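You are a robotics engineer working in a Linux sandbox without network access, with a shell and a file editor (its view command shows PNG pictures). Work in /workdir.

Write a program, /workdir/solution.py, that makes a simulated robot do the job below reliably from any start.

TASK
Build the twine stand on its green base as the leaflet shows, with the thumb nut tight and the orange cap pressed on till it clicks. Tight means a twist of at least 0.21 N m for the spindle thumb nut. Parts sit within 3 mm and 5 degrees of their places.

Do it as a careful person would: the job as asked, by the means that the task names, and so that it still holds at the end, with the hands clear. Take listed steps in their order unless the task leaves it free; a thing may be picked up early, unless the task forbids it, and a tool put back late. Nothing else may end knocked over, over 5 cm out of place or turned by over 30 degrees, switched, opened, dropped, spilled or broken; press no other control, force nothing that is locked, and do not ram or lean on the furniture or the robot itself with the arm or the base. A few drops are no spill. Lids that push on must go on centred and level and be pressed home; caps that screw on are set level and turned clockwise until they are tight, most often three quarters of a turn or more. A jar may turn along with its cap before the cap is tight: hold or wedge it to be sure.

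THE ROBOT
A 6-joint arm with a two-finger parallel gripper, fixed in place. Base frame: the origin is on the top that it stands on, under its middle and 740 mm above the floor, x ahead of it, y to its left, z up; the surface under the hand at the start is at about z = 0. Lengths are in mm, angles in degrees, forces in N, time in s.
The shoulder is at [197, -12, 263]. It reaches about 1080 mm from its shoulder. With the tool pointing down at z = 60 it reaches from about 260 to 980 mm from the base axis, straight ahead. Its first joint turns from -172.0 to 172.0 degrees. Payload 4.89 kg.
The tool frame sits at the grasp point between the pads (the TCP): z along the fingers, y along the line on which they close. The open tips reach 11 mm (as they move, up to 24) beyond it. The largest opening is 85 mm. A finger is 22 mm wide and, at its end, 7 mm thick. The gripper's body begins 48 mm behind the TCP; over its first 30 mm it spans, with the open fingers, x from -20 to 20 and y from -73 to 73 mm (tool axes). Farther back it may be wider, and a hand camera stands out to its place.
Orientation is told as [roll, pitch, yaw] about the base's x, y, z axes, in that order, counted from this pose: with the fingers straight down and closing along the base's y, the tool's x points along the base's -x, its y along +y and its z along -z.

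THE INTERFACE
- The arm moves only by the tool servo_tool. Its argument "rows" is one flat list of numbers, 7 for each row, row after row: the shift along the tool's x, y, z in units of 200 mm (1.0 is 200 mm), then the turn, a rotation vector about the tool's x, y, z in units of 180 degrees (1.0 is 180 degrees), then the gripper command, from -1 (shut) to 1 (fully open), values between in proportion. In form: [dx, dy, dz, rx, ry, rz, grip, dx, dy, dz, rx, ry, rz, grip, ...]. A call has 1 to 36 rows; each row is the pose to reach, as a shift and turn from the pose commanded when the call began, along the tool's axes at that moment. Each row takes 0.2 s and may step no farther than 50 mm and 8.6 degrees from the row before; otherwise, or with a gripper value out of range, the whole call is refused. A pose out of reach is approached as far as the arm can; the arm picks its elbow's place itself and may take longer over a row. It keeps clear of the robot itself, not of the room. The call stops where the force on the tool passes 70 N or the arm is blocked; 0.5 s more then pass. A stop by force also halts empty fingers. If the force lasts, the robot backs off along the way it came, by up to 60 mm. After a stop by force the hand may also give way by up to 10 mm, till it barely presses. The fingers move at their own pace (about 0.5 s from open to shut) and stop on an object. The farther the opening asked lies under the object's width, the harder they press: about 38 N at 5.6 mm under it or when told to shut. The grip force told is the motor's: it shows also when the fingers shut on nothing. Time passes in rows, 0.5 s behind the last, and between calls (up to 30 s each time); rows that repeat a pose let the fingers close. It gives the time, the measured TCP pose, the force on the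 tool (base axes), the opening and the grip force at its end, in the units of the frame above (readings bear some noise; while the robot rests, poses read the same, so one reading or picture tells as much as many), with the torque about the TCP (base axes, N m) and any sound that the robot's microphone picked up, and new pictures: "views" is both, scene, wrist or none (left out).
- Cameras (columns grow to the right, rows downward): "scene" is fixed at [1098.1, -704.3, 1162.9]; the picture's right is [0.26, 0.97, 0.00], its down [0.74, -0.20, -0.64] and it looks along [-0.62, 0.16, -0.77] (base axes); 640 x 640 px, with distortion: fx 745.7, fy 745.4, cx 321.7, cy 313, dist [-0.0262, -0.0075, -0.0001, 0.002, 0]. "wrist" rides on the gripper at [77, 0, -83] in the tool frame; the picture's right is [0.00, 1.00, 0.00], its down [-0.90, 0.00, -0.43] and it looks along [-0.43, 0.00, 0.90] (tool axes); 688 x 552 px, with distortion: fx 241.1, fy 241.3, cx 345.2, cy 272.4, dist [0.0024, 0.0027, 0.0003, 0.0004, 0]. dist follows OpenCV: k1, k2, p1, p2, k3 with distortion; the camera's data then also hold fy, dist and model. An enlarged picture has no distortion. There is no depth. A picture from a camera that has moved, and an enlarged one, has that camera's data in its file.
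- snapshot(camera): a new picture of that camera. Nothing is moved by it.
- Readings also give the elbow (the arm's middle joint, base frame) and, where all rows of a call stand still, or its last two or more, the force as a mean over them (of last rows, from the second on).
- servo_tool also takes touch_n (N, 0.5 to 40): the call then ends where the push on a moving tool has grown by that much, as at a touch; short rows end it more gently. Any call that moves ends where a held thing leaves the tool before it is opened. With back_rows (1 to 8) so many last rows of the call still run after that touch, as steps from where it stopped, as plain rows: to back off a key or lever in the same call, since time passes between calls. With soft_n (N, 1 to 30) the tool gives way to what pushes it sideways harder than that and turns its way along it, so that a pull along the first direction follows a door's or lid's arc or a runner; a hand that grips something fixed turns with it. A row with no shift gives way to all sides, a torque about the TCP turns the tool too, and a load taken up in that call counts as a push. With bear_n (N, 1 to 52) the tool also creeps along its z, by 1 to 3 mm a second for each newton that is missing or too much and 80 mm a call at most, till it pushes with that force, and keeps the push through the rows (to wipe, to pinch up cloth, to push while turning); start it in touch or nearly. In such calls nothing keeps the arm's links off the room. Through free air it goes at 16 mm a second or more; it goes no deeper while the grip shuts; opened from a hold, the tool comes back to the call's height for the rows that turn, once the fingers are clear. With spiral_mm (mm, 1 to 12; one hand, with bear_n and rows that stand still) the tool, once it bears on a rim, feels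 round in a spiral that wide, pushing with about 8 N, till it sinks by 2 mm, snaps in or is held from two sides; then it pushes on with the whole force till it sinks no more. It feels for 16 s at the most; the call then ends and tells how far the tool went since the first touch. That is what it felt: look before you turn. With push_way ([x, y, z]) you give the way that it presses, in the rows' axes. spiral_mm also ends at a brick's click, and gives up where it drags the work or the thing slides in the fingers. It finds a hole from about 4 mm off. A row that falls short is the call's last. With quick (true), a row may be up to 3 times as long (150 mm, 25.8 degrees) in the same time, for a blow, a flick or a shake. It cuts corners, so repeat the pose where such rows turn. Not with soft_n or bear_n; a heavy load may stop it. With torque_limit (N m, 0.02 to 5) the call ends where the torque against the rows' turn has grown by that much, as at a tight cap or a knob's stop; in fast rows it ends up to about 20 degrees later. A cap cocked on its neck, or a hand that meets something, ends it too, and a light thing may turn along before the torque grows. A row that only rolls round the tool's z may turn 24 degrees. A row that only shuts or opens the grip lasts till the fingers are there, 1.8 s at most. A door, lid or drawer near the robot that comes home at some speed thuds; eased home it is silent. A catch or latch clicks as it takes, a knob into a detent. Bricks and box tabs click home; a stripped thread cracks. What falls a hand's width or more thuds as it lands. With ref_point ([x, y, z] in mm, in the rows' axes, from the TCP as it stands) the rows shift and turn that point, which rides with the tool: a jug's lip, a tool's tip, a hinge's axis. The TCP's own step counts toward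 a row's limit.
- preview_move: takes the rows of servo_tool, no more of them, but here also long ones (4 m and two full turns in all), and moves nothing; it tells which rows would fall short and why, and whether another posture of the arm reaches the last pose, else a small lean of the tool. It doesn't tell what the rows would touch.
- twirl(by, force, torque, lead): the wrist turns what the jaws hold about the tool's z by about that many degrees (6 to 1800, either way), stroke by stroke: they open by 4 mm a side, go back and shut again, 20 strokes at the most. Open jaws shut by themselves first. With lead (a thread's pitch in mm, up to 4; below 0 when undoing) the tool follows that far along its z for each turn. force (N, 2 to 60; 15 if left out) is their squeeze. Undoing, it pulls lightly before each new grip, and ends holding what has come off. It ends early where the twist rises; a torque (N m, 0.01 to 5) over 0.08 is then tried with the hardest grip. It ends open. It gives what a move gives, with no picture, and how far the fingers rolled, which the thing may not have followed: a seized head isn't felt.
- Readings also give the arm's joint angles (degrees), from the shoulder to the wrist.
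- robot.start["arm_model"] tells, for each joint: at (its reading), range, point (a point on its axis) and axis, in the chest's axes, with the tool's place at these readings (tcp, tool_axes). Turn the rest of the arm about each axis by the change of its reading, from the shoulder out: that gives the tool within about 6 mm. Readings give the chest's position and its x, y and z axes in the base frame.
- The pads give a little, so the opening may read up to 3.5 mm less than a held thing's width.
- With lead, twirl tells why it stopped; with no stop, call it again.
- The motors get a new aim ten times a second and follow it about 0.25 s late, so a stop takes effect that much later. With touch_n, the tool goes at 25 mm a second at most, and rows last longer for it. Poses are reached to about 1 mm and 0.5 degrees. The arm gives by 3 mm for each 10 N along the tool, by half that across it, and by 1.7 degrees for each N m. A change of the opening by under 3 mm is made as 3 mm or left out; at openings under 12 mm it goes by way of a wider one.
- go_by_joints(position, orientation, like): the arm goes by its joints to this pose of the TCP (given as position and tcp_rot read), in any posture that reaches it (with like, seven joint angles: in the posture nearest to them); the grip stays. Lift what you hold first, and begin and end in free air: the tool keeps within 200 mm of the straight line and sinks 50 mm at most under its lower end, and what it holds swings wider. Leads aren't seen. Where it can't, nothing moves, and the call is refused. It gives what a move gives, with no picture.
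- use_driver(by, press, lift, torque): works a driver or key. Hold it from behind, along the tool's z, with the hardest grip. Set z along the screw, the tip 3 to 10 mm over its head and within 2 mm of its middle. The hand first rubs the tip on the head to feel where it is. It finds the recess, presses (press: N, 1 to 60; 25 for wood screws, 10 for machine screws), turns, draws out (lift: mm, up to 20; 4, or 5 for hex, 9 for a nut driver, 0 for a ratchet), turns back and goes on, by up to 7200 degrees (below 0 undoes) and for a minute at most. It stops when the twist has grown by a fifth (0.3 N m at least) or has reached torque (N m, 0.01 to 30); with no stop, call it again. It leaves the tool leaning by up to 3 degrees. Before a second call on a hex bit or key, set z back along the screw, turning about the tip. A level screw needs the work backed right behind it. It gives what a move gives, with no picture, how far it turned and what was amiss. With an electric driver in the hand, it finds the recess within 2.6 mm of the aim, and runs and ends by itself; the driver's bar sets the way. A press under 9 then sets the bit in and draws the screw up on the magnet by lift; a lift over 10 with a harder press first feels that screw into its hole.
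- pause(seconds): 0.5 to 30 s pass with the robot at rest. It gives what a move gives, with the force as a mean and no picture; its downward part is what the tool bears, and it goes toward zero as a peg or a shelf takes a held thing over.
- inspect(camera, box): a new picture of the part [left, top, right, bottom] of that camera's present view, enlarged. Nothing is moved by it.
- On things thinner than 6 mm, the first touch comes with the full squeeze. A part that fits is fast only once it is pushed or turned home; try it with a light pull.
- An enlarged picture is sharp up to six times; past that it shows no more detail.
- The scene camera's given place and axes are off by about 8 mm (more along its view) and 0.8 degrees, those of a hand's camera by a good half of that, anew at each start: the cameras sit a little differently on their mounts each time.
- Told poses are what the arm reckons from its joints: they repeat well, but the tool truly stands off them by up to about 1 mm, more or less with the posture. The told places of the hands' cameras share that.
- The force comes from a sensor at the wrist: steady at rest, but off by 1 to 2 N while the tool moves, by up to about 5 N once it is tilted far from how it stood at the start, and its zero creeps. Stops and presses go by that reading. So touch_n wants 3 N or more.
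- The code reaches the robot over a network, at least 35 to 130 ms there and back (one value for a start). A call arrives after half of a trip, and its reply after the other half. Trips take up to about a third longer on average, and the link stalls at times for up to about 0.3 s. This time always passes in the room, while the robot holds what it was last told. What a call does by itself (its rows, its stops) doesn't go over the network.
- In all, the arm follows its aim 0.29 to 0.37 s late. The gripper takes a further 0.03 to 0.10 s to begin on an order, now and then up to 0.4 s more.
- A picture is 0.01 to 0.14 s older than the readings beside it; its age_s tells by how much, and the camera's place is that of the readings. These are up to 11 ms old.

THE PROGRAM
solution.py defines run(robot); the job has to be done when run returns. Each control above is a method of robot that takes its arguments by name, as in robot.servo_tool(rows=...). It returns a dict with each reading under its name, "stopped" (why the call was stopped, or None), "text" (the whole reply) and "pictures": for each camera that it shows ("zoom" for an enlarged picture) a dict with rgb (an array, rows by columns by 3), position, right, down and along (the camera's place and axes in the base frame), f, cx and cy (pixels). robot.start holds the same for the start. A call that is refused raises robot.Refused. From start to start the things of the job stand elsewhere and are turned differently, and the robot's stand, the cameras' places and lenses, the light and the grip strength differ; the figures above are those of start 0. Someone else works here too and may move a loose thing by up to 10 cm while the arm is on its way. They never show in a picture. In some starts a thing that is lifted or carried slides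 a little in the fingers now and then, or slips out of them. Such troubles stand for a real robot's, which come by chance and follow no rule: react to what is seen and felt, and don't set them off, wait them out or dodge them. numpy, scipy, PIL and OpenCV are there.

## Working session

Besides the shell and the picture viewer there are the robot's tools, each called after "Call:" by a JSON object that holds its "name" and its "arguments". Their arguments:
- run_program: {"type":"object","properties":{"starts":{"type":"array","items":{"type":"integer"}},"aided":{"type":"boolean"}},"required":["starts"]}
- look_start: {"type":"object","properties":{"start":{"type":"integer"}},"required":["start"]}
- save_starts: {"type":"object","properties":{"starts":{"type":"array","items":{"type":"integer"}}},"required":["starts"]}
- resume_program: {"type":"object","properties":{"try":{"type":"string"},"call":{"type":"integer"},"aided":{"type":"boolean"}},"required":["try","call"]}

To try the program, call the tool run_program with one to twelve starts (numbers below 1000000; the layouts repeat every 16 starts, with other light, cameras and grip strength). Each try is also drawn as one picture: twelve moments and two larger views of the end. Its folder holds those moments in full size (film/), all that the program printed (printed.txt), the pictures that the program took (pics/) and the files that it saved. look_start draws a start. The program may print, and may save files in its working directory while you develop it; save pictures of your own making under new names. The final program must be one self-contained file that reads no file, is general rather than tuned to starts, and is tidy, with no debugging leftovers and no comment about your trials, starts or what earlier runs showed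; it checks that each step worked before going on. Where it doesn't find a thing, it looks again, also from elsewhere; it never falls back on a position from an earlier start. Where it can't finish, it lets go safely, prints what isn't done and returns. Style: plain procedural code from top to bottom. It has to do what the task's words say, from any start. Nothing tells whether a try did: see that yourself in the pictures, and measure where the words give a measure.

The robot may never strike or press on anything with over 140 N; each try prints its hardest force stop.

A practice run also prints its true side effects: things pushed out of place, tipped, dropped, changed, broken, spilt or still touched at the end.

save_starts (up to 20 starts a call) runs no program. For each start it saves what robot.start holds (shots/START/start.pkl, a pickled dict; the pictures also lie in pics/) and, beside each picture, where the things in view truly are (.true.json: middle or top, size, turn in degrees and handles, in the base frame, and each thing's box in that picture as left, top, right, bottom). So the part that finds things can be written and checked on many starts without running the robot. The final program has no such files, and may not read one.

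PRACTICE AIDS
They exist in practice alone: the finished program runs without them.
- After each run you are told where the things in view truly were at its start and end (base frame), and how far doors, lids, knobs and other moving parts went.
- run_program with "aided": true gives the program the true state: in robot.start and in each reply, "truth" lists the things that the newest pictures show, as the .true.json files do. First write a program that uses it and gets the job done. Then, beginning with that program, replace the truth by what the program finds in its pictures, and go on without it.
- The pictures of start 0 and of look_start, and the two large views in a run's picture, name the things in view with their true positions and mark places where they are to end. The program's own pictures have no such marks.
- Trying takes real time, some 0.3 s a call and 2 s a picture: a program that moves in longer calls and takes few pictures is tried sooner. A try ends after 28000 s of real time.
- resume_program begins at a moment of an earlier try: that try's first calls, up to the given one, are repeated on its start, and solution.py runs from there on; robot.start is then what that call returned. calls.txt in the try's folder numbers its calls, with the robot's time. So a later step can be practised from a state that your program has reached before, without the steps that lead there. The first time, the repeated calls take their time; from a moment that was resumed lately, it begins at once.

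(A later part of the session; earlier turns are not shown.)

Call:
{"name": "run_program", "arguments": {"starts": [0,1,2,4,5,6]}}

```text
start 0: the program ran to its end; ended at 207 s after 119 calls; force stops 0; side effects: none; picture: runs/014_start0/film.png
truly, at the start (base frame, mm): spool carrier middle [250.0, -877.0, 11.0], turned -90.0 degrees; twine spool middle [456.0, -621.0, 37.0], turned 56.0 degrees; centring cone middle [123.0, -373.0, 12.0], turned 177.0 degrees; square guide post middle [173.0, -663.0, 61.0], turned 137.0 degrees; guide pulley middle [375.0, -493.0, 7.0], turned 119.0 degrees; drag weight middle [164.0, -530.0, 6.0], turned -128.0 degrees; spindle thumb nut middle [348.0, -333.0, 8.0], turned 30.0 degrees; post cap middle [241.0, -375.0, 9.0], turned -166.0 degrees; twine stand leaflet middle [13.0, -724.0, 133.0], turned 133.0 degrees; drilled beech block middle [136.0, -629.0, 13.0], turned 137.0 degrees; medium round battery middle [-10.0, -411.0, 25.0], turned -175.0 degrees; medium round battery middle [43.0, -358.0, 25.0], turned 160.0 degrees
truly, at the end (base frame, mm): spool carrier middle [295.0, -560.0, 25.0], turned -101.0 degrees; twine spool middle [295.0, -560.0, 61.0], turned 22.0 degrees; centring cone middle [123.0, -373.0, 12.0], turned 177.0 degrees; square guide post middle [173.0, -663.0, 61.0], turned 137.0 degrees; guide pulley middle [375.0, -493.0, 7.0], turned 119.0 degrees; drag weight middle [164.0, -530.0, 6.0], turned -128.0 degrees; spindle thumb nut middle [348.0, -333.0, 8.0], turned 30.0 degrees; post cap middle [241.0, -375.0, 9.0], turned -166.0 degrees; medium round battery middle [43.0, -358.0, 25.0], turned 160.0 degrees; medium round battery middle [-10.0, -411.0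, 25.0], turned -175.0 degrees; large round battery middle [-32.0, -339.0, 31.0], turned 110.0 degrees; large round battery middle [21.0, -286.0, 31.0], turned 85.0 degrees; large round battery middle [-85.0, -392.0, 31.0], turned 135.0 degrees; drilled beech block middle [136.0, -629.0, 13.0], turned 137.0 degrees; twine stand leaflet middle [13.0, -724.0, 133.0], turned 133.0 degrees; battery case lid middle [-211.0, -274.0, 43.0], turned 135.0 degrees
1), array([ 456.01, -621.01,   65.53,  -15.  ,    0.  ,    0.  ]), array([ 0.  ,  0.  , -6.44,  0.  ,  0.  ,  0.  ]))
[80 143s]   fit pick_up spool d [ 1.28 -2.63  0.    0.    0.    0.  ] m 0.10
the spool has been moved
[81 144s] INSTALL spool
[89 156s]   resting spool [ 396.06 -697.5    58.86    0.      0.      0.  ] m 0.46
[89 156s]   grasp spool 69.5 226 (np.float64(0.05000000000000014), array([ 396.06, -697.5 ,   65.3 ,  -45.  ,    0.  ,    0.  ]), array([ 0.  ,  0.  , -6.44,  0.  ,  0.  ,  0.  ]))
[89 156s]   grasp spool 60.5 226 (np.float64(0.05000000000000014), array([ 396.06, -697.5 ,   65.3 ,  -45.  ,    0.  ,    0.  ]), array([ 0.  ,  0.  , -6.44,  0.  ,  0.  ,  0.  ]))
[91 160s]   fit pick_up spool d [-0.25 -0.24  0.    0.    0.    0.  ] m 0.47
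[97 168s]   fit check_grip spool d [ 0.33 -0.23  0.    0.    0.    0.  ] m 0.52
[97 168s]   fit check_grip spool d [ 2.52 -0.08 -2.1   0.    3.12  0.  ] m 0.36
[100 172s]   fit check_grip spool d [0.03 0.48 0.   0.   0.   0.  ] m 0.50
[100 172s]   fit check_grip spool d [0.35 0.41 0.15 0.   1.83 0.  ] m 0.45
    call 105 servo_tool {'touch_n': 5} [294.4, -560.7, 89.0] F [-0.4, 0.0, 1.0] w 53.9 | stopped in row 15: TOUCH
[105 189s]   let go spool [ 294.9  -560.7    23.16] F [-0.4  0.   1. ] gf 37.3
[111 198s]   fit height_in_place spool d [-0.45  1.06  1.08  0.    0.    0.  ] m 0.46
[111 198s] INSTALL cone
    call 112 servo_tool {} [71.2, -413.6, 244.7] F [0.0, -0.3, 0.4] w 66.0 | out of reach, approached as far as the arm can: row 8 (row 8: the arm would meet the robot's body; short by 24.0 mm and 0.0 degrees)
the arm did not get through: None
[113 201s] INSTALL cone
    call 114 servo_tool {} [71.2, -413.7, 244.6] F [0.1, -0.2, 0.2] w 70.1 | out of reach, approached as far as the arm can: row 2 (row 2: the arm would meet the robot's body; short by 24.0 mm and 1.0 degrees)
the arm did not get through: None
[115 203s] INSTALL cone
    call 116 servo_tool {} [71.2, -413.7, 244.7] F [0.0, -0.2, 0.2] w 70.1 | out of reach, approached as far as the arm can: row 2 (row 2: the arm would meet the robot's body; short by 24.0 mm and 1.0 degrees)
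the arm did not get through: None
[117 205s] INSTALL cone
    call 118 servo_tool {} [71.2, -413.7, 244.7] F [0.1, -0.7, 0.1] w 70.1 | out of reach, approached as far as the arm can: row 2 (row 2: the arm would meet the robot's body; short by 24.0 mm and 1.0 degrees)
the arm did not get through: None
the cone could not be fitted
done: ['carrier', 'spool']
cpu 30 calls 119

start 1: the program ran to its end; ended at 1365 s after 557 calls; force stops 0; side effects: none; picture: runs/014_start1/film.png
truly, at the start (base frame, mm): spool carrier middle [738.0, -58.0, 11.0], turned -54.0 degrees; twine spool middle [833.0, -50.0, 37.0], turned -88.0 degrees; centring cone middle [570.0, -105.0, 12.0], turned -46.0 degrees; square guide post middle [714.0, -328.0, 61.0], turned -180.0 degrees; guide pulley middle [548.0, -240.0, 7.0], turned -49.0 degrees; drag weight middle [849.0, -191.0, 6.0], turned -118.0 degrees; spindle thumb nut middle [618.0, -102.0, 8.0], turned 56.0 degrees; post cap middle [927.0, -278.0, 9.0], turned 131.0 degrees; medium round battery middle [382.0, -223.0, 25.0], turned -155.0 degrees
truly, at the end (base frame, mm): spool carrier middle [704.0, -187.0, 24.0], turned -127.0 degrees; twine spool middle [704.0, -187.0, 61.0], turned -119.0 degrees; centring cone middle [704.0, -187.0, 98.0], turned -47.0 degrees; square guide post middle [602.0, -188.0, 69.0], turned -180.0 degrees; guide pulley middle [602.0, -187.0, 96.0], turned -41.0 degrees; drag weight middle [601.0, -188.0, 109.0], turned -163.0 degrees; spindle thumb nut middle [704.0, -188.0, 118.0], turned -25.0 degrees; post cap middle [602.0, -187.0, 125.0], turned 161.0 degrees; twine stand leaflet middle [683.0, -512.0, 133.0], turned 178.0 degrees; drilled beech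 block middle [664.0, -328.0, 13.0], turned -180.0 degrees
-187.0, 120.0, -0.0], 'post': [602.0, -187.0, 78.0, -0.0], 'pulley': [602.0, -187.0, 96.0, -0.0], 'weight': [602.0, -187.0, 108.0, -0.0], 'cap': [614.0, -251.0, 8.0, 0.0]} leaflets [[689.0, -412.0, 0.0, 87.0], [634.0, 173.0, 0.0, 270.0]]
[492 1183s]   resting cap [ 581.04 -145.03   20.59  270.84   90.      0.  ] m 0.31
[504 1207s] around {'block': [665.0, -327.0, 0.0, 0.0], 'carrier': [705.0, -187.0, 17.0, -0.0], 'spool': [704.0, -187.0, 84.0, -0.0], 'cone': [705.0, -187.0, 104.0, -0.0], 'nut': [704.0, -187.0, 120.0, -0.0], 'post': [602.0, -187.0, 78.0, -0.0], 'pulley': [602.0, -187.0, 96.0, -0.0], 'weight': [602.0, -187.0, 108.0, -0.0]} leaflets [[689.0, -412.0, 0.0, 87.0], [644.0, 173.0, 0.0, 270.0]]
[517 1244s] around {'block': [664.0, -327.0, 0.0, 0.0], 'carrier': [705.0, -187.0, 17.0, -0.0], 'spool': [704.0, -187.0, 84.0, -0.0], 'cone': [705.0, -187.0, 104.0, -0.0], 'nut': [704.0, -187.0, 120.0, -0.0], 'post': [602.0, -187.0, 78.0, -0.0], 'pulley': [602.0, -187.0, 96.0, -0.0], 'weight': [602.0, -187.0, 108.0, -0.0]} leaflets [[689.0, -412.0, 0.0, 87.0], [719.0, 178.0, 0.0, 270.0]]
[530 1279s] around {'block': [664.0, -327.0, 0.0, 0.0], 'carrier': [705.0, -187.0, 17.0, -0.0], 'spool': [704.0, -187.0, 84.0, -0.0], 'cone': [705.0, -187.0, 104.0, -0.0], 'nut': [704.0, -187.0, 120.0, -0.0], 'post': [602.0, -187.0, 78.0, -0.0], 'pulley': [602.0, -187.0, 96.0, -0.0], 'weight': [602.0, -187.0, 108.0, -0.0]} leaflets [[694.0, -412.0, 0.0, 87.0], [694.0, 178.0, 0.0, 270.0]]
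[543 1316s] around {'block': [664.0, -327.0, 0.0, 0.0], 'carrier': [705.0, -187.0, 17.0, -0.0], 'spool': [704.0, -187.0, 84.0, -0.0], 'cone': [705.0, -187.0, 104.0, -0.0], 'nut': [704.0, -187.0, 120.0, -0.0], 'post': [602.0, -187.0, 78.0, -0.0], 'pulley': [602.0, -187.0, 96.0, -0.0], 'weight': [602.0, -187.0, 108.0, -0.0]} leaflets [[689.0, -412.0, 0.0, 87.0], [279.0, -322.0, 0.0, 297.0], [704.0, 178.0, 0.0, 270.0]]
[556 1352s] around {'block': [664.0, -327.0, 0.0, 0.0], 'carrier': [705.0, -187.0, 17.0, -0.0], 'spool': [704.0, -187.0, 84.0, -0.0], 'cone': [705.0, -187.0, 104.0, -0.0], 'nut': [704.0, -187.0, 120.0, -0.0], 'post': [602.0, -187.0, 78.0, -0.0], 'pulley': [602.0, -187.0, 96.0, -0.0], 'weight': [602.0, -187.0, 108.0, -0.0]} leaflets [[689.0, -412.0, 0.0, 87.0], [269.0, -322.0, 0.0, 297.0], [744.0, 178.0, 0.0, 270.0], [369.0, 173.0, 0.0, 270.0]]
the cap was not found
the cap could not be fitted
done: ['carrier', 'spool', 'cone', 'nut', 'post', 'pulley', 'weight']
cpu 276 calls 557

start 2: the program ran to its end; ended at 1324 s after 538 calls; force stops 0; side effects: none; picture: runs/014_start2/film.png
truly, at the start (base frame, mm): spool carrier middle [554.0, -128.0, 11.0], turned -108.0 degrees; twine spool middle [797.0, -231.0, 37.0], turned -102.0 degrees; centring cone middle [750.0, -427.0, 12.0], turned 101.0 degrees; square guide post middle [623.0, -429.0, 61.0], turned 177.0 degrees; guide pulley middle [349.0, -170.0, 7.0], turned -7.0 degrees; drag weight middle [711.0, -331.0, 6.0], turned -21.0 degrees; spindle thumb nut middle [352.0, -359.0, 8.0], turned -119.0 degrees; post cap middle [570.0, -343.0, 9.0], turned 166.0 degrees; large round battery middle [217.0, -388.0, 31.0], turned 180.0 degrees; medium round battery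 middle [283.0, -348.0, 25.0], turned -130.0 degrees; large round battery middle [217.0, -313.0, 31.0], turned 155.0 degrees; medium round battery middle [283.0, -273.0, 25.0], turned -155.0 degrees; large round battery middle [217.0, -238.0, 31.0], turned 130.0 degrees; battery leaflet middle [45.0, -577.0, 133.0], turned 180.0 degrees; battery case lid middle [45.0, -393.0, 43.0], turned 180.0 degrees; twine stand leaflet middle [565.0, -577.0, 133.0], turned 180.0 degrees
truly, at the end (base frame, mm): spool carrier middle [605.0, -238.0, 25.0], turned -151.0 degrees; twine spool middle [605.0, -239.0, 61.0], turned -162.0 degrees; centring cone middle [605.0, -238.0, 98.0], turned 71.0 degrees; square guide post middle [503.0, -238.0, 69.0], turned 180.0 degrees; guide pulley middle [503.0, -238.0, 96.0], turned -21.0 degrees; drag weight middle [503.0, -238.0, 109.0], turned 84.0 degrees; spindle thumb nut middle [605.0, -238.0, 118.0], turned -108.0 degrees; post cap middle [503.0, -238.0, 125.0], turned -180.0 degrees; twine stand leaflet middle [565.0, -577.0, 133.0], turned 180.0 degrees; drilled beech block middle [573.0, -426.0, 13.0], turned 177.0 degrees
238.0, 19.0, -0.0], 'spool': [605.0, -239.0, 86.0, -0.0], 'cone': [606.0, -238.0, 104.0, -0.0], 'nut': [605.0, -238.0, 120.0, -0.0], 'post': [503.0, -238.0, 78.0, -0.0], 'pulley': [503.0, -238.0, 96.0, -0.0], 'weight': [502.0, -238.0, 108.0, -0.0]} leaflets [[565.0, -478.0, 0.0, 90.0], [540.0, 122.0, 0.0, 270.0]]
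[485 1169s] around {'block': [573.0, -426.0, 0.0, 176.0], 'carrier': [606.0, -238.0, 19.0, -0.0], 'spool': [605.0, -239.0, 86.0, -0.0], 'cone': [606.0, -238.0, 104.0, -0.0], 'nut': [605.0, -238.0, 120.0, -0.0], 'post': [503.0, -238.0, 78.0, -0.0], 'pulley': [503.0, -238.0, 96.0, -0.0], 'weight': [502.0, -238.0, 108.0, -0.0]} leaflets [[565.0, -478.0, 0.0, 90.0], [565.0, 122.0, 0.0, 270.0]]
[498 1204s] around {'block': [574.0, -426.0, 0.0, -3.0], 'carrier': [606.0, -238.0, 19.0, -0.0], 'spool': [605.0, -239.0, 86.0, -0.0], 'cone': [606.0, -238.0, 104.0, -0.0], 'nut': [605.0, -238.0, 120.0, -0.0], 'post': [503.0, -238.0, 78.0, -0.0], 'pulley': [503.0, -238.0, 96.0, -0.0], 'weight': [502.0, -238.0, 108.0, -0.0]} leaflets [[565.0, -478.0, 0.0, 90.0], [215.0, -473.0, 0.0, 90.0], [610.0, 127.0, 0.0, 270.0]]
[511 1237s] around {'block': [573.0, -425.0, 0.0, -4.0], 'carrier': [606.0, -238.0, 19.0, -0.0], 'spool': [605.0, -239.0, 86.0, -0.0], 'cone': [606.0, -238.0, 104.0, -0.0], 'nut': [605.0, -238.0, 120.0, -0.0], 'post': [503.0, -238.0, 78.0, -0.0], 'pulley': [503.0, -238.0, 96.0, -0.0], 'weight': [502.0, -238.0, 108.0, -0.0]} leaflets [[595.0, -478.0, 0.0, 87.0], [190.0, -238.0, 0.0, 180.0]]
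[524 1275s] around {'block': [574.0, -425.0, 0.0, -3.0], 'carrier': [606.0, -238.0, 19.0, -0.0], 'spool': [605.0, -239.0, 86.0, -0.0], 'cone': [606.0, -238.0, 104.0, -0.0], 'nut': [605.0, -238.0, 120.0, -0.0], 'post': [503.0, -238.0, 78.0, -0.0], 'pulley': [503.0, -238.0, 96.0, -0.0], 'weight': [502.0, -238.0, 108.0, -0.0]} leaflets [[565.0, -478.0, 0.0, 90.0], [195.0, -233.0, 0.0, 180.0], [640.0, 127.0, 0.0, 270.0]]
[537 1312s] around {'block': [572.0, -425.0, 0.0, -3.0], 'carrier': [606.0, -238.0, 19.0, -0.0], 'spool': [605.0, -239.0, 86.0, -0.0], 'cone': [606.0, -238.0, 104.0, -0.0], 'nut': [605.0, -238.0, 120.0, -0.0], 'post': [503.0, -238.0, 78.0, -0.0], 'pulley': [503.0, -238.0, 96.0, -0.0], 'weight': [502.0, -238.0, 108.0, -0.0]} leaflets [[590.0, -478.0, 0.0, 87.0], [350.0, 147.0, 0.0, 249.0], [240.0, -438.0, 0.0, 12.0]]
the cap was not found
the cap could not be fitted
done: ['carrier', 'spool', 'cone', 'nut', 'post', 'pulley', 'weight']
cpu 269 calls 538

start 4: the program ran to its end; ended at 646 s after 293 calls; force stops 0; side effects: none; picture: runs/014_start4/film.png
truly, at the start (base frame, mm): spool carrier middle [307.0, -747.0, 11.0], turned 49.0 degrees; twine spool middle [493.0, -660.0, 37.0], turned -5.0 degrees; centring cone middle [248.0, -794.0, 12.0], turned -141.0 degrees; square guide post middle [195.0, -695.0, 61.0], turned 127.0 degrees; guide pulley middle [384.0, -511.0, 7.0], turned 139.0 degrees; drag weight middle [259.0, -388.0, 6.0], turned -95.0 degrees; spindle thumb nut middle [383.0, -654.0, 8.0], turned 34.0 degrees; post cap middle [60.0, -450.0, 9.0], turned 44.0 degrees; medium round battery middle [-11.0, -411.0, 25.0], turned -175.0 degrees; medium round battery middle [42.0, -358.0, 25.0], turned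 160.0 degrees; large round battery middle [-33.0, -339.0, 31.0], turned 110.0 degrees; large round battery middle [-86.0, -392.0, 31.0], turned 135.0 degrees; large round battery middle [21.0, -286.0, 31.0], turned 85.0 degrees; drilled beech block middle [164.0, -656.0, 13.0], turned 127.0 degrees; twine stand leaflet middle [27.0, -772.0, 133.0], turned 135.0 degrees; battery case lid middle [-211.0, -274.0, 43.0], turned 135.0 degrees
truly, at the end (base frame, mm): spool carrier middle [295.0, -560.0, 25.0], turned -28.0 degrees; twine spool middle [295.0, -560.0, 61.0], turned -66.0 degrees; centring cone middle [295.0, -561.0, 98.0], turned -96.0 degrees; square guide post middle [223.0, -489.0, 69.0], turned 135.0 degrees; guide pulley middle [223.0, -489.0, 96.0], turned -116.0 degrees; drag weight middle [223.0, -488.0, 109.0], turned -80.0 degrees; spindle thumb nut middle [295.0, -561.0, 118.0], turned -60.0 degrees; post cap middle [223.0, -489.0, 124.0], turned 74.0 degrees; drilled beech block middle [165.0, -656.0, 13.0], turned 128.0 degrees; medium round battery middle [42.0, -358.0, 25.0], turned 160.0 degrees; large round battery middle [21.0, -286.0, 31.0], turned 85.0 degrees; large round battery middle [-33.0, -339.0, 31.0], turned 110.0 degrees; twine stand leaflet middle [27.0, -772.0, 133.0], turned 135.0 degrees
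.55   88.75] F [-0.1  0.5  0.2] gf 42.3
[227 544s]   fit height_in_place pulley d [ 0.01 -0.61  0.16 -0.    0.    0.  ] m 0.59
[227 544s] INSTALL weight
[235 556s]   resting weight [ 260.23 -388.77    4.6     0.      0.      0.  ] m 0.64
[235 556s]   grasp weight 45.6 146 (np.float64(2.7046386387032793), array([ 260.23, -388.77,   25.08,  -60.  ,    0.  ,    0.  ]), array([  0.  ,   0.  , -20.48,   0.  ,   0.  ,   0.  ]))
[235 556s]   grasp weight 36.6 146 (np.float64(2.7046386387032793), array([ 260.23, -388.77,   25.08,  -60.  ,    0.  ,    0.  ]), array([  0.  ,   0.  , -20.48,   0.  ,   0.  ,   0.  ]))
[237 561s]   fit pick_up weight d [-0.19 -0.05 -0.    0.    0.    0.  ] m 0.60
[243 569s]   fit check_grip weight d [ 0.29  0.03 -0.    0.    0.    0.  ] m 0.53
[243 569s]   fit check_grip weight d [ 1.9  -0.05 -1.92  0.   -3.66  0.  ] m 0.50
[246 573s]   fit check_grip weight d [0.3  0.05 0.   0.   0.   0.  ] m 0.54
[246 573s]   fit check_grip weight d [ 3.5   0.04 -3.69  0.   -4.37  0.  ] m 0.41
[250 580s]   let go weight [ 224.09 -488.87  102.2 ] F [-0.2 -0.8 -0.4] gf 42.9
[256 588s]   fit height_in_place weight d [-0.1   0.58 -0.27 -0.    0.    0.  ] m 0.57
[256 588s] INSTALL cap
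[264 601s]   resting cap [  60.89 -450.44    7.36    0.      0.      0.  ] m 0.65
[264 601s]   grasp cap 38 184 (np.float64(0.002000426886823012), array([  60.89, -450.44,   26.01, -120.  ,    0.  ,    0.  ]), array([  0.  ,   0.  , -18.65,   0.  ,   0.  ,   0.  ]))
[264 601s]   grasp cap 29 184 (np.float64(0.002000426886823012), array([  60.89, -450.44,   26.01, -120.  ,    0.  ,    0.  ]), array([  0.  ,   0.  , -18.65,   0.  ,   0.  ,   0.  ]))
[266 607s]   fit pick_up cap d [-0.42 -0.18  0.    0.    0.    0.  ] m 0.64
[272 614s]   fit check_grip cap d [0.42 0.05 0.   0.   0.   0.  ] m 0.61
[272 614s]   fit check_grip cap d [ 1.35  0.02 -1.14  0.    6.38  0.  ] m 0.66
[275 619s]   fit check_grip cap d [-0.05  0.33 -0.    0.    0.    0.  ] m 0.63
[275 619s]   fit check_grip cap d [-0.12  0.24  0.38  0.   -6.8   0.  ] m 0.62
[279 625s]   let go cap [ 223.13 -489.49  114.6 ] F [ 0.  -1.1  3.4] gf 43.0
[285 634s]   fit height_in_place cap d [ 0.29  0.15  0.23 -0.    0.    0.  ] m 0.72
    call 287 servo_tool {'touch_n': 3} [224.1, -489.4, 158.5] F [0.3, -0.1, 1.1] w 0.0 | stopped in row 9: TOUCH
    call 292 servo_tool {} [223.8, -489.5, 157.2] F [0.0, -0.1, 9.7] w 0.0 | heard: snap
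done: ['carrier', 'spool', 'cone', 'nut', 'post', 'pulley', 'weight', 'cap']
cpu 66 calls 293

start 5: the program ran to its end; ended at 909 s after 420 calls; force stops 0; side effects: none; picture: runs/014_start5/film.png
truly, at the start (base frame, mm): spool carrier middle [865.0, -341.0, 11.0], turned -15.0 degrees; twine spool middle [882.0, -251.0, 37.0], turned -53.0 degrees; centring cone middle [465.0, -357.0, 12.0], turned 59.0 degrees; square guide post middle [712.0, -329.0, 61.0], turned 166.0 degrees; guide pulley middle [507.0, -349.0, 7.0], turned 122.0 degrees; drag weight middle [528.0, -244.0, 6.0], turned -3.0 degrees; spindle thumb nut middle [512.0, -293.0, 8.0], turned -102.0 degrees; post cap middle [934.0, -181.0, 9.0], turned 85.0 degrees; battery leaflet middle [145.0, -527.0, 133.0], turned 180.0 degrees; battery case lid middle [145.0, -343.0, 43.0], turned 180.0 degrees; large round battery middle [317.0, -338.0, 31.0], turned -180.0 degrees; large round battery middle [317.0, -263.0, 31.0], turned 155.0 degrees; medium round battery middle [383.0, -298.0, 25.0], turned -130.0 degrees
truly, at the end (base frame, mm): spool carrier middle [705.0, -188.0, 24.0], turned -12.0 degrees; twine spool middle [705.0, -188.0, 61.0], turned -128.0 degrees; centring cone middle [705.0, -188.0, 98.0], turned 150.0 degrees; square guide post middle [603.0, -188.0, 69.0], turned 180.0 degrees; guide pulley middle [603.0, -188.0, 96.0], turned 152.0 degrees; drag weight middle [603.0, -188.0, 109.0], turned 15.0 degrees; spindle thumb nut middle [705.0, -188.0, 118.0], turned -118.0 degrees; post cap middle [603.0, -188.0, 124.0], turned 130.0 degrees; drilled beech block middle [663.0, -317.0, 13.0], turned 166.0 degrees; medium round battery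 middle [383.0, -223.0, 25.0], turned -155.0 degrees; medium round battery middle [383.0, -298.0, 25.0], turned -130.0 degrees; large round battery middle [317.0, -188.0, 31.0], turned 130.0 degrees; large round battery middle [317.0, -263.0, 31.0], turned 155.0 degrees; twine stand leaflet middle [591.0, -514.0, 133.0], turned 178.0 degrees; large round battery middle [317.0, -338.0, 31.0], turned -180.0 degrees
ets [[595.0, -418.0, 0.0, 87.0]]
[362 817s]   resting weight [ 530.7  -240.93    4.41    0.      0.      0.  ] m 0.63
[362 817s]   grasp weight 45.6 157 (np.float64(3.313676005680676), array([ 530.7 , -240.93,   25.08,  -45.  ,    0.  ,    0.  ]), array([  0.  ,   0.  , -20.67,   0.  ,   0.  ,   0.  ]))
[362 817s]   grasp weight 36.6 157 (np.float64(3.313676005680676), array([ 530.7 , -240.93,   25.08,  -45.  ,    0.  ,    0.  ]), array([  0.  ,   0.  , -20.67,   0.  ,   0.  ,   0.  ]))
[364 824s]   fit pick_up weight d [ 0.43 -0.58 -0.    0.    0.    0.  ] m 0.58
[370 832s]   fit check_grip weight d [ 0.34 -0.01  0.    0.    0.    0.  ] m 0.51
[370 832s]   fit check_grip weight d [-0.36  0.09  1.3   0.   -1.59  0.  ] m 0.60
[373 836s]   fit check_grip weight d [-0.1  -0.27  0.    0.    0.    0.  ] m 0.56
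[373 836s]   fit check_grip weight d [ 3.43 -0.07 -4.57  0.   -4.3   0.  ] m 0.42
[377 844s]   let go weight [ 603.06 -187.64  103.32] F [0.4 0.1 2.4] gf 34.8
[383 852s]   fit height_in_place weight d [-0.02  0.23 -0.72 -0.    0.    0.  ] m 0.55
[383 852s] INSTALL cap
[391 863s]   resting cap [ 934.21 -180.71    7.52    0.      0.      0.  ] m 0.68
[391 863s]   grasp cap 38 124 (np.float64(0.051000000000000156), array([ 934.21, -180.71,   26.17,  -45.  ,    0.  ,    0.  ]), array([  0.  ,   0.  , -18.65,   0.  ,   0.  ,   0.  ]))
[391 863s]   grasp cap 29 124 (np.float64(0.051000000000000156), array([ 934.21, -180.71,   26.17,  -45.  ,    0.  ,    0.  ]), array([  0.  ,   0.  , -18.65,   0.  ,   0.  ,   0.  ]))
[393 869s]   fit pick_up cap d [ 0.18 -0.34  0.    0.    0.    0.  ] m 0.65
[399 876s]   fit check_grip cap d [-0.04  0.16 -0.    0.    0.    0.  ] m 0.70
[399 876s]   fit check_grip cap d [-0.89  0.18  0.97  0.   -8.81  0.  ] m 0.63
[402 881s]   fit check_grip cap d [ 0.39 -0.49 -0.    0.    0.    0.  ] m 0.69
[402 881s]   fit check_grip cap d [ 0.01 -0.56  0.49  0.   -5.82  0.  ] m 0.62
    call 406 servo_tool {'touch_n': 5} [603.3, -187.0, 141.8] F [0.3, -0.4, 1.2] w 22.1 | stopped in row 3: TOUCH
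[406 888s]   let go cap [ 603.39 -187.37  115.52] F [ 0.3 -0.4  1.2] gf 35.4
[412 896s]   fit height_in_place cap d [ 0.18 -0.12  0.05 -0.    0.    0.  ] m 0.74
    call 414 servo_tool {'touch_n': 3} [603.7, -187.9, 158.2] F [0.6, 0.0, 0.3] w 0.0 | stopped in row 8: TOUCH
    call 419 servo_tool {} [603.7, -188.0, 156.8] F [0.3, 0.3, 9.7] w 0.0 | heard: snap
done: ['carrier', 'spool', 'cone', 'nut', 'post', 'pulley', 'weight', 'cap']
cpu 138 calls 420

start 6: the program ran to its end; ended at 1160 s after 513 calls; force stops 0; side effects: none; picture: runs/014_start6/film.png
truly, at the start (base frame, mm): spool carrier middle [832.0, -58.0, 11.0], turned 127.0 degrees; twine spool middle [875.0, -231.0, 37.0], turned -138.0 degrees; centring cone middle [606.0, -261.0, 13.0], turned 92.0 degrees; square guide post middle [714.0, -327.0, 61.0], turned -180.0 degrees; guide pulley middle [443.0, -180.0, 7.0], turned 41.0 degrees; drag weight middle [522.0, -256.0, 6.0], turned -160.0 degrees; spindle thumb nut middle [657.0, -42.0, 8.0], turned -126.0 degrees; post cap middle [780.0, -345.0, 9.0], turned -165.0 degrees; large round battery middle [316.0, -338.0, 31.0], turned -180.0 degrees; medium round battery middle [382.0, -298.0, 25.0], turned -130.0 degrees; battery leaflet middle [145.0, -527.0, 133.0], turned -180.0 degrees; twine stand leaflet middle [723.0, -516.0, 133.0], turned 178.0 degrees; large round battery middle [316.0, -263.0, 31.0], turned 155.0 degrees
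truly, at the end (base frame, mm): spool carrier middle [704.0, -188.0, 25.0], turned 80.0 degrees; twine spool middle [705.0, -188.0, 61.0], turned 144.0 degrees; centring cone middle [705.0, -188.0, 98.0], turned 135.0 degrees; square guide post middle [602.0, -188.0, 69.0], turned -180.0 degrees; guide pulley middle [603.0, -187.0, 96.0], turned 21.0 degrees; drag weight middle [602.0, -188.0, 109.0], turned -161.0 degrees; spindle thumb nut middle [704.0, -187.0, 118.0], turned -128.0 degrees; post cap middle [602.0, -187.0, 125.0], turned -166.0 degrees; drilled beech block middle [664.0, -328.0, 13.0], turned -180.0 degrees; twine stand leaflet middle [726.0, -542.0, 133.0], turned -177.0 degrees; medium round battery middle [382.0, -298.0, 25.0], turned -130.0 degrees; medium round battery middle [382.0, -223.0, 25.0], turned -155.0 degrees; large round battery middle [316.0, -338.0, 31.0], turned -180.0 degrees; large round battery middle [316.0, -263.0, 31.0], turned 155.0 degrees; large round battery middle [316.0, -188.0, 31.0], turned 130.0 degrees
[439 973s]   resting cap [ 617.73 -483.02   10.61  273.04   90.      0.  ] m 0.42
[439 973s]   grasp cap 38 0 []
[439 973s]   grasp cap 29 0 []
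the cap can't be gripped as it lies
[440 977s] INSTALL cap
[456 1001s] around {'block': [663.0, -328.0, 0.0, 0.0], 'carrier': [704.0, -187.0, 18.0, -0.0], 'spool': [704.0, -189.0, 85.0, -0.0], 'cone': [704.0, -188.0, 104.0, -0.0], 'nut': [704.0, -188.0, 120.0, -0.0], 'post': [602.0, -188.0, 77.0, -0.0], 'pulley': [602.0, -188.0, 96.0, -0.0], 'weight': [601.0, -189.0, 108.0, -0.0]} leaflets [[724.0, -448.0, 0.0, 93.0], [734.0, 172.0, 0.0, 270.0]]
[469 1034s] around {'block': [664.0, -329.0, 0.0, -0.0], 'carrier': [704.0, -187.0, 18.0, -0.0], 'spool': [704.0, -189.0, 85.0, -0.0], 'cone': [704.0, -188.0, 104.0, -0.0], 'nut': [704.0, -188.0, 120.0, -0.0], 'post': [602.0, -188.0, 77.0, -0.0], 'pulley': [602.0, -188.0, 96.0, -0.0], 'weight': [601.0, -189.0, 108.0, -0.0]} leaflets [[724.0, -448.0, 0.0, 93.0], [699.0, 172.0, 0.0, 270.0], [344.0, -383.0, 0.0, 6.0]]
[482 1072s] around {'block': [664.0, -328.0, 0.0, -0.0], 'carrier': [704.0, -187.0, 18.0, -0.0], 'spool': [704.0, -189.0, 85.0, -0.0], 'cone': [704.0, -188.0, 104.0, -0.0], 'nut': [704.0, -188.0, 120.0, -0.0], 'post': [602.0, -188.0, 77.0, -0.0], 'pulley': [602.0, -188.0, 96.0, -0.0], 'weight': [601.0, -189.0, 108.0, -0.0]} leaflets [[724.0, -448.0, 0.0, 93.0], [349.0, -393.0, 0.0, 3.0], [744.0, 172.0, 0.0, 270.0]]
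[495 1109s] around {'block': [664.0, -328.0, 0.0, -0.0], 'carrier': [704.0, -187.0, 18.0, -0.0], 'spool': [704.0, -189.0, 85.0, -0.0], 'cone': [704.0, -188.0, 104.0, -0.0], 'nut': [704.0, -188.0, 120.0, -0.0], 'post': [602.0, -188.0, 77.0, -0.0], 'pulley': [602.0, -188.0, 96.0, -0.0], 'weight': [601.0, -189.0, 108.0, -0.0]} leaflets [[719.0, -448.0, 0.0, 93.0], [329.0, -433.0, 0.0, 87.0], [404.0, 172.0, 0.0, 270.0], [754.0, 177.0, 0.0, 270.0]]
[508 1144s] around {'block': [664.0, -328.0, 0.0, -0.0], 'carrier': [704.0, -187.0, 18.0, -0.0], 'spool': [704.0, -189.0, 85.0, -0.0], 'cone': [704.0, -188.0, 104.0, -0.0], 'nut': [704.0, -188.0, 120.0, -0.0], 'post': [602.0, -188.0, 77.0, -0.0], 'pulley': [602.0, -188.0, 96.0, -0.0], 'weight': [601.0, -189.0, 108.0, -0.0], 'cap': [576.0, -352.0, 8.0, 0.0]} leaflets [[719.0, -448.0, 0.0, 93.0], [289.0, -433.0, 0.0, 87.0], [369.0, 177.0, 0.0, 270.0], [744.0, 177.0, 0.0, 270.0]]
the cap was not found
the cap could not be fitted
done: ['carrier', 'spool', 'cone', 'nut', 'post', 'pulley', 'weight']
cpu 216 calls 513
```

```bash
cd /workdir && for s in 1 2 6; do echo "=== $s"; awk '/INSTALL cap/{f=1} f' runs/014_start$s/printed.txt | grep -v around | cut -c1-240 | head -32; done
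```

```text
=== 1
[271 646s] INSTALL cap
[279 657s]   resting cap [ 927.59 -278.08    6.75    0.      0.      0.  ] m 0.70
[279 657s]   grasp cap 38 110 (np.float64(0.7454208819422266), array([ 927.59, -278.08,   25.65,  -60.  ,    0.  ,    0.  ]), array([  0. ,   0. , -18.9,   0. ,   0. ,   0. ]))
[279 657s]   grasp cap 29 110 (np.float64(0.7454208819422266), array([ 927.59, -278.08,   25.65,  -60.  ,    0.  ,    0.  ]), array([  0. ,   0. , -18.9,   0. ,   0. ,   0. ]))
[281 663s]   fit pick_up cap d [ 0.08 -0.72  0.    0.    0.    0.  ] m 0.66
[287 671s]   fit check_grip cap d [ 0.77 -0.2  -0.    0.    0.    0.  ] m 0.67
[287 671s]   fit check_grip cap d [-0.39 -0.09  1.21  0.   -5.95  0.  ] m 0.57
[290 676s]   fit check_grip cap d [-0.22  0.17  0.    0.    0.    0.  ] m 0.62
[290 676s]   fit check_grip cap d [ 0.67  0.23 -1.26  0.   -4.8   0.  ] m 0.59
    call 294 servo_tool {'touch_n': 5} [602.1, -186.7, 142.4] F [-0.1, -0.9, 2.1] w 21.6 | stopped in row 3: TOUCH
[294 683s]   let go cap [ 602.92 -187.32  114.95] F [-0.1 -0.9  2.1] gf 43.2
    call 295 servo_tool {} [602.0, -186.7, 142.4] F [-0.2, -0.8, 1.4] w 33.6 | heard: snap
[300 691s]   fit height_in_place cap d [-0.2   0.1   0.05 -0.    0.    0.  ] m 0.73
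    call 302 servo_tool {'touch_n': 3} [603.6, -186.9, 158.5] F [-0.5, -0.9, 1.7] w 0.0 | stopped in row 10: TOUCH
the cap did not click
[319 720s] INSTALL cap
[327 732s]   resting cap [ 597.25 -187.39   26.5     0.      0.      0.  ] m 0.29
the cap was not found
[392 915s] INSTALL cap
the cap was not found
[471 1138s] INSTALL cap
[492 1183s]   resting cap [ 581.04 -145.03   20.59  270.84   90.      0.  ] m 0.31
the cap was not found
the cap could not be fitted
done: ['carrier', 'spool', 'cone', 'nut', 'post', 'pulley', 'weight']
cpu 276 calls 557
=== 2
[260 617s] INSTALL cap
[268 630s]   resting cap [ 569.65 -343.28    7.2     0.      0.      0.  ] m 0.67
[268 630s]   grasp cap 38 203 (np.float64(0.3029999999999997), array([ 569.65, -343.28,   25.85,  -30.  ,    0.  ,    0.  ]), array([  0.  ,   0.  , -18.65,   0.  ,   0.  ,   0.  ]))
[268 630s]   grasp cap 29 203 (np.float64(0.3029999999999997), array([ 569.65, -343.28,   25.85,  -30.  ,    0.  ,    0.  ]), array([  0.  ,   0.  , -18.65,   0.  ,   0.  ,   0.  ]))
[270 638s]   fit pick_up cap d [ 0.18 -0.18  0.    0.    0.    0.  ] m 0.64
[276 646s]   fit check_grip cap d [0.31 0.16 0.   0.   0.   0.  ] m 0.64
[276 646s]   fit check_grip cap d [ 1.25  0.18 -1.34  0.    1.71  0.  ] m 0.70
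[279 650s]   fit check_grip cap d [ 0.36 -0.01 -0.    0.    0.    0.  ] m 0.66
[279 650s]   fit check_grip cap d [-0.5   0.    1.01  0.   -5.09  0.  ] m 0.63
[283 656s]   let go cap [ 503.46 -237.84  114.41] F [ 0.4 -0.9  2.6] gf 24.6
    call 284 servo_tool {} [501.6, -237.6, 140.4] F [1.0, -1.0, -0.1] w 33.5 | heard: snap
[289 665s]   fit height_in_place cap d [ 0.08  0.05 -0.21  0.    0.    0.  ] m 0.73
    call 291 servo_tool {'touch_n': 3} [503.1, -237.3, 158.4] F [1.7, -0.4, 1.1] w 0.0 | stopped in row 9: TOUCH
the cap did not click
[307 692s] INSTALL cap
[315 703s]   resting cap [ 494.19 -229.84   30.92    0.68   90.      0.  ] m 0.28
the cap was not found
[380 882s] INSTALL cap
the cap was not found
[459 1106s] INSTALL cap
the cap was not found
the cap could not be fitted
done: ['carrier', 'spool', 'cone', 'nut', 'post', 'pulley', 'weight']
cpu 269 calls 538
=== 6
[298 670s] INSTALL cap
[306 684s]   resting cap [ 779.78 -345.92    7.27    0.      0.      0.  ] m 0.69
[306 684s]   grasp cap 38 180 (np.float64(0.4999999999999997), array([ 779.78, -345.92,   25.92,  -30.  ,    0.  ,    0.  ]), array([  0.  ,   0.  , -18.65,   0.  ,   0.  ,   0.  ]))
[306 684s]   grasp cap 29 180 (np.float64(0.34999999999999987), array([ 779.78, -345.92,   25.92,  -45.  ,    0.  ,    0.  ]), array([  0.  ,   0.  , -18.65,   0.  ,   0.  ,   0.  ]))
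[308 690s]   fit pick_up cap d [0.07 0.19 0.   0.   0.   0.  ] m 0.65
[314 698s]   fit check_grip cap d [ 0.11 -0.21  0.    0.    0.    0.  ] m 0.70
[314 698s]   fit check_grip cap d [-0.32 -0.19  0.46  0.   -5.38  0.  ] m 0.68
[317 702s]   fit check_grip cap d [ 1.7  -0.16  0.    0.    0.    0.  ] m 0.66
[317 702s]   fit check_grip cap d [ 0.92 -0.16  1.02  0.    0.62  0.  ] m 0.70
[320 704s]   fit check_grip cap d [-0.18  0.34  0.    0.    0.    0.  ] m 0.70
[320 704s]   fit check_grip cap d [-1.85  0.46  2.06  0.   -9.67  0.  ] m 0.60
[324 711s]   let go cap [ 601.88 -187.76  114.6 ] F [0.3 0.1 3.6] gf 41.6
    call 325 servo_tool {} [601.3, -187.0, 139.5] F [0.1, 0.1, 0.9] w 34.0 | heard: snap
[330 719s]   fit height_in_place cap d [-0.42 -0.11 -0.08  0.    0.    0.  ] m 0.77
    call 332 servo_tool {'touch_n': 3} [601.1, -187.7, 157.9] F [0.1, -0.4, 0.8] w 0.0 | stopped in row 9: TOUCH
the cap did not click
[348 744s] INSTALL cap
[356 756s]   resting cap [ 598.84 -194.3    26.94    0.      0.      0.  ] m 0.27
[428 947s]   resting cap [ 628.87 -445.47   12.36  179.48   90.      0.  ] m 0.43
[428 947s]   grasp cap 38 6 (np.float64(1078.7620630210508), array([ 610.48, -440.53,   30.17,   13.99,  -43.08,  -20.75]), array([  0.  ,   0.  , -26.07,   0.  , -45.  ,   0.  ]))
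[428 947s]   grasp cap 29 6 (np.float64(1008.8543274368707), array([ 610.48, -440.53,   30.17,   13.99,  -43.08,  -20.75]), array([  0.  ,   0.  , -26.07,   0.  , -45.  ,   0.  ]))
[430 954s]   fit pick_up cap d [ 5.54 -4.34  0.    0.    0.    0.  ] m 0.20
the cap has been moved
[431 956s] INSTALL cap
[439 973s]   resting cap [ 617.73 -483.02   10.61  273.04   90.      0.  ] m 0.42
[439 973s]   grasp cap 38 0 []
[439 973s]   grasp cap 29 0 []
the cap can't be gripped as it lies
[440 977s] INSTALL cap
the cap was not found
the cap could not be fitted
done: ['carrier', 'spool', 'cone', 'nut', 'post', 'pulley', 'weight']
```

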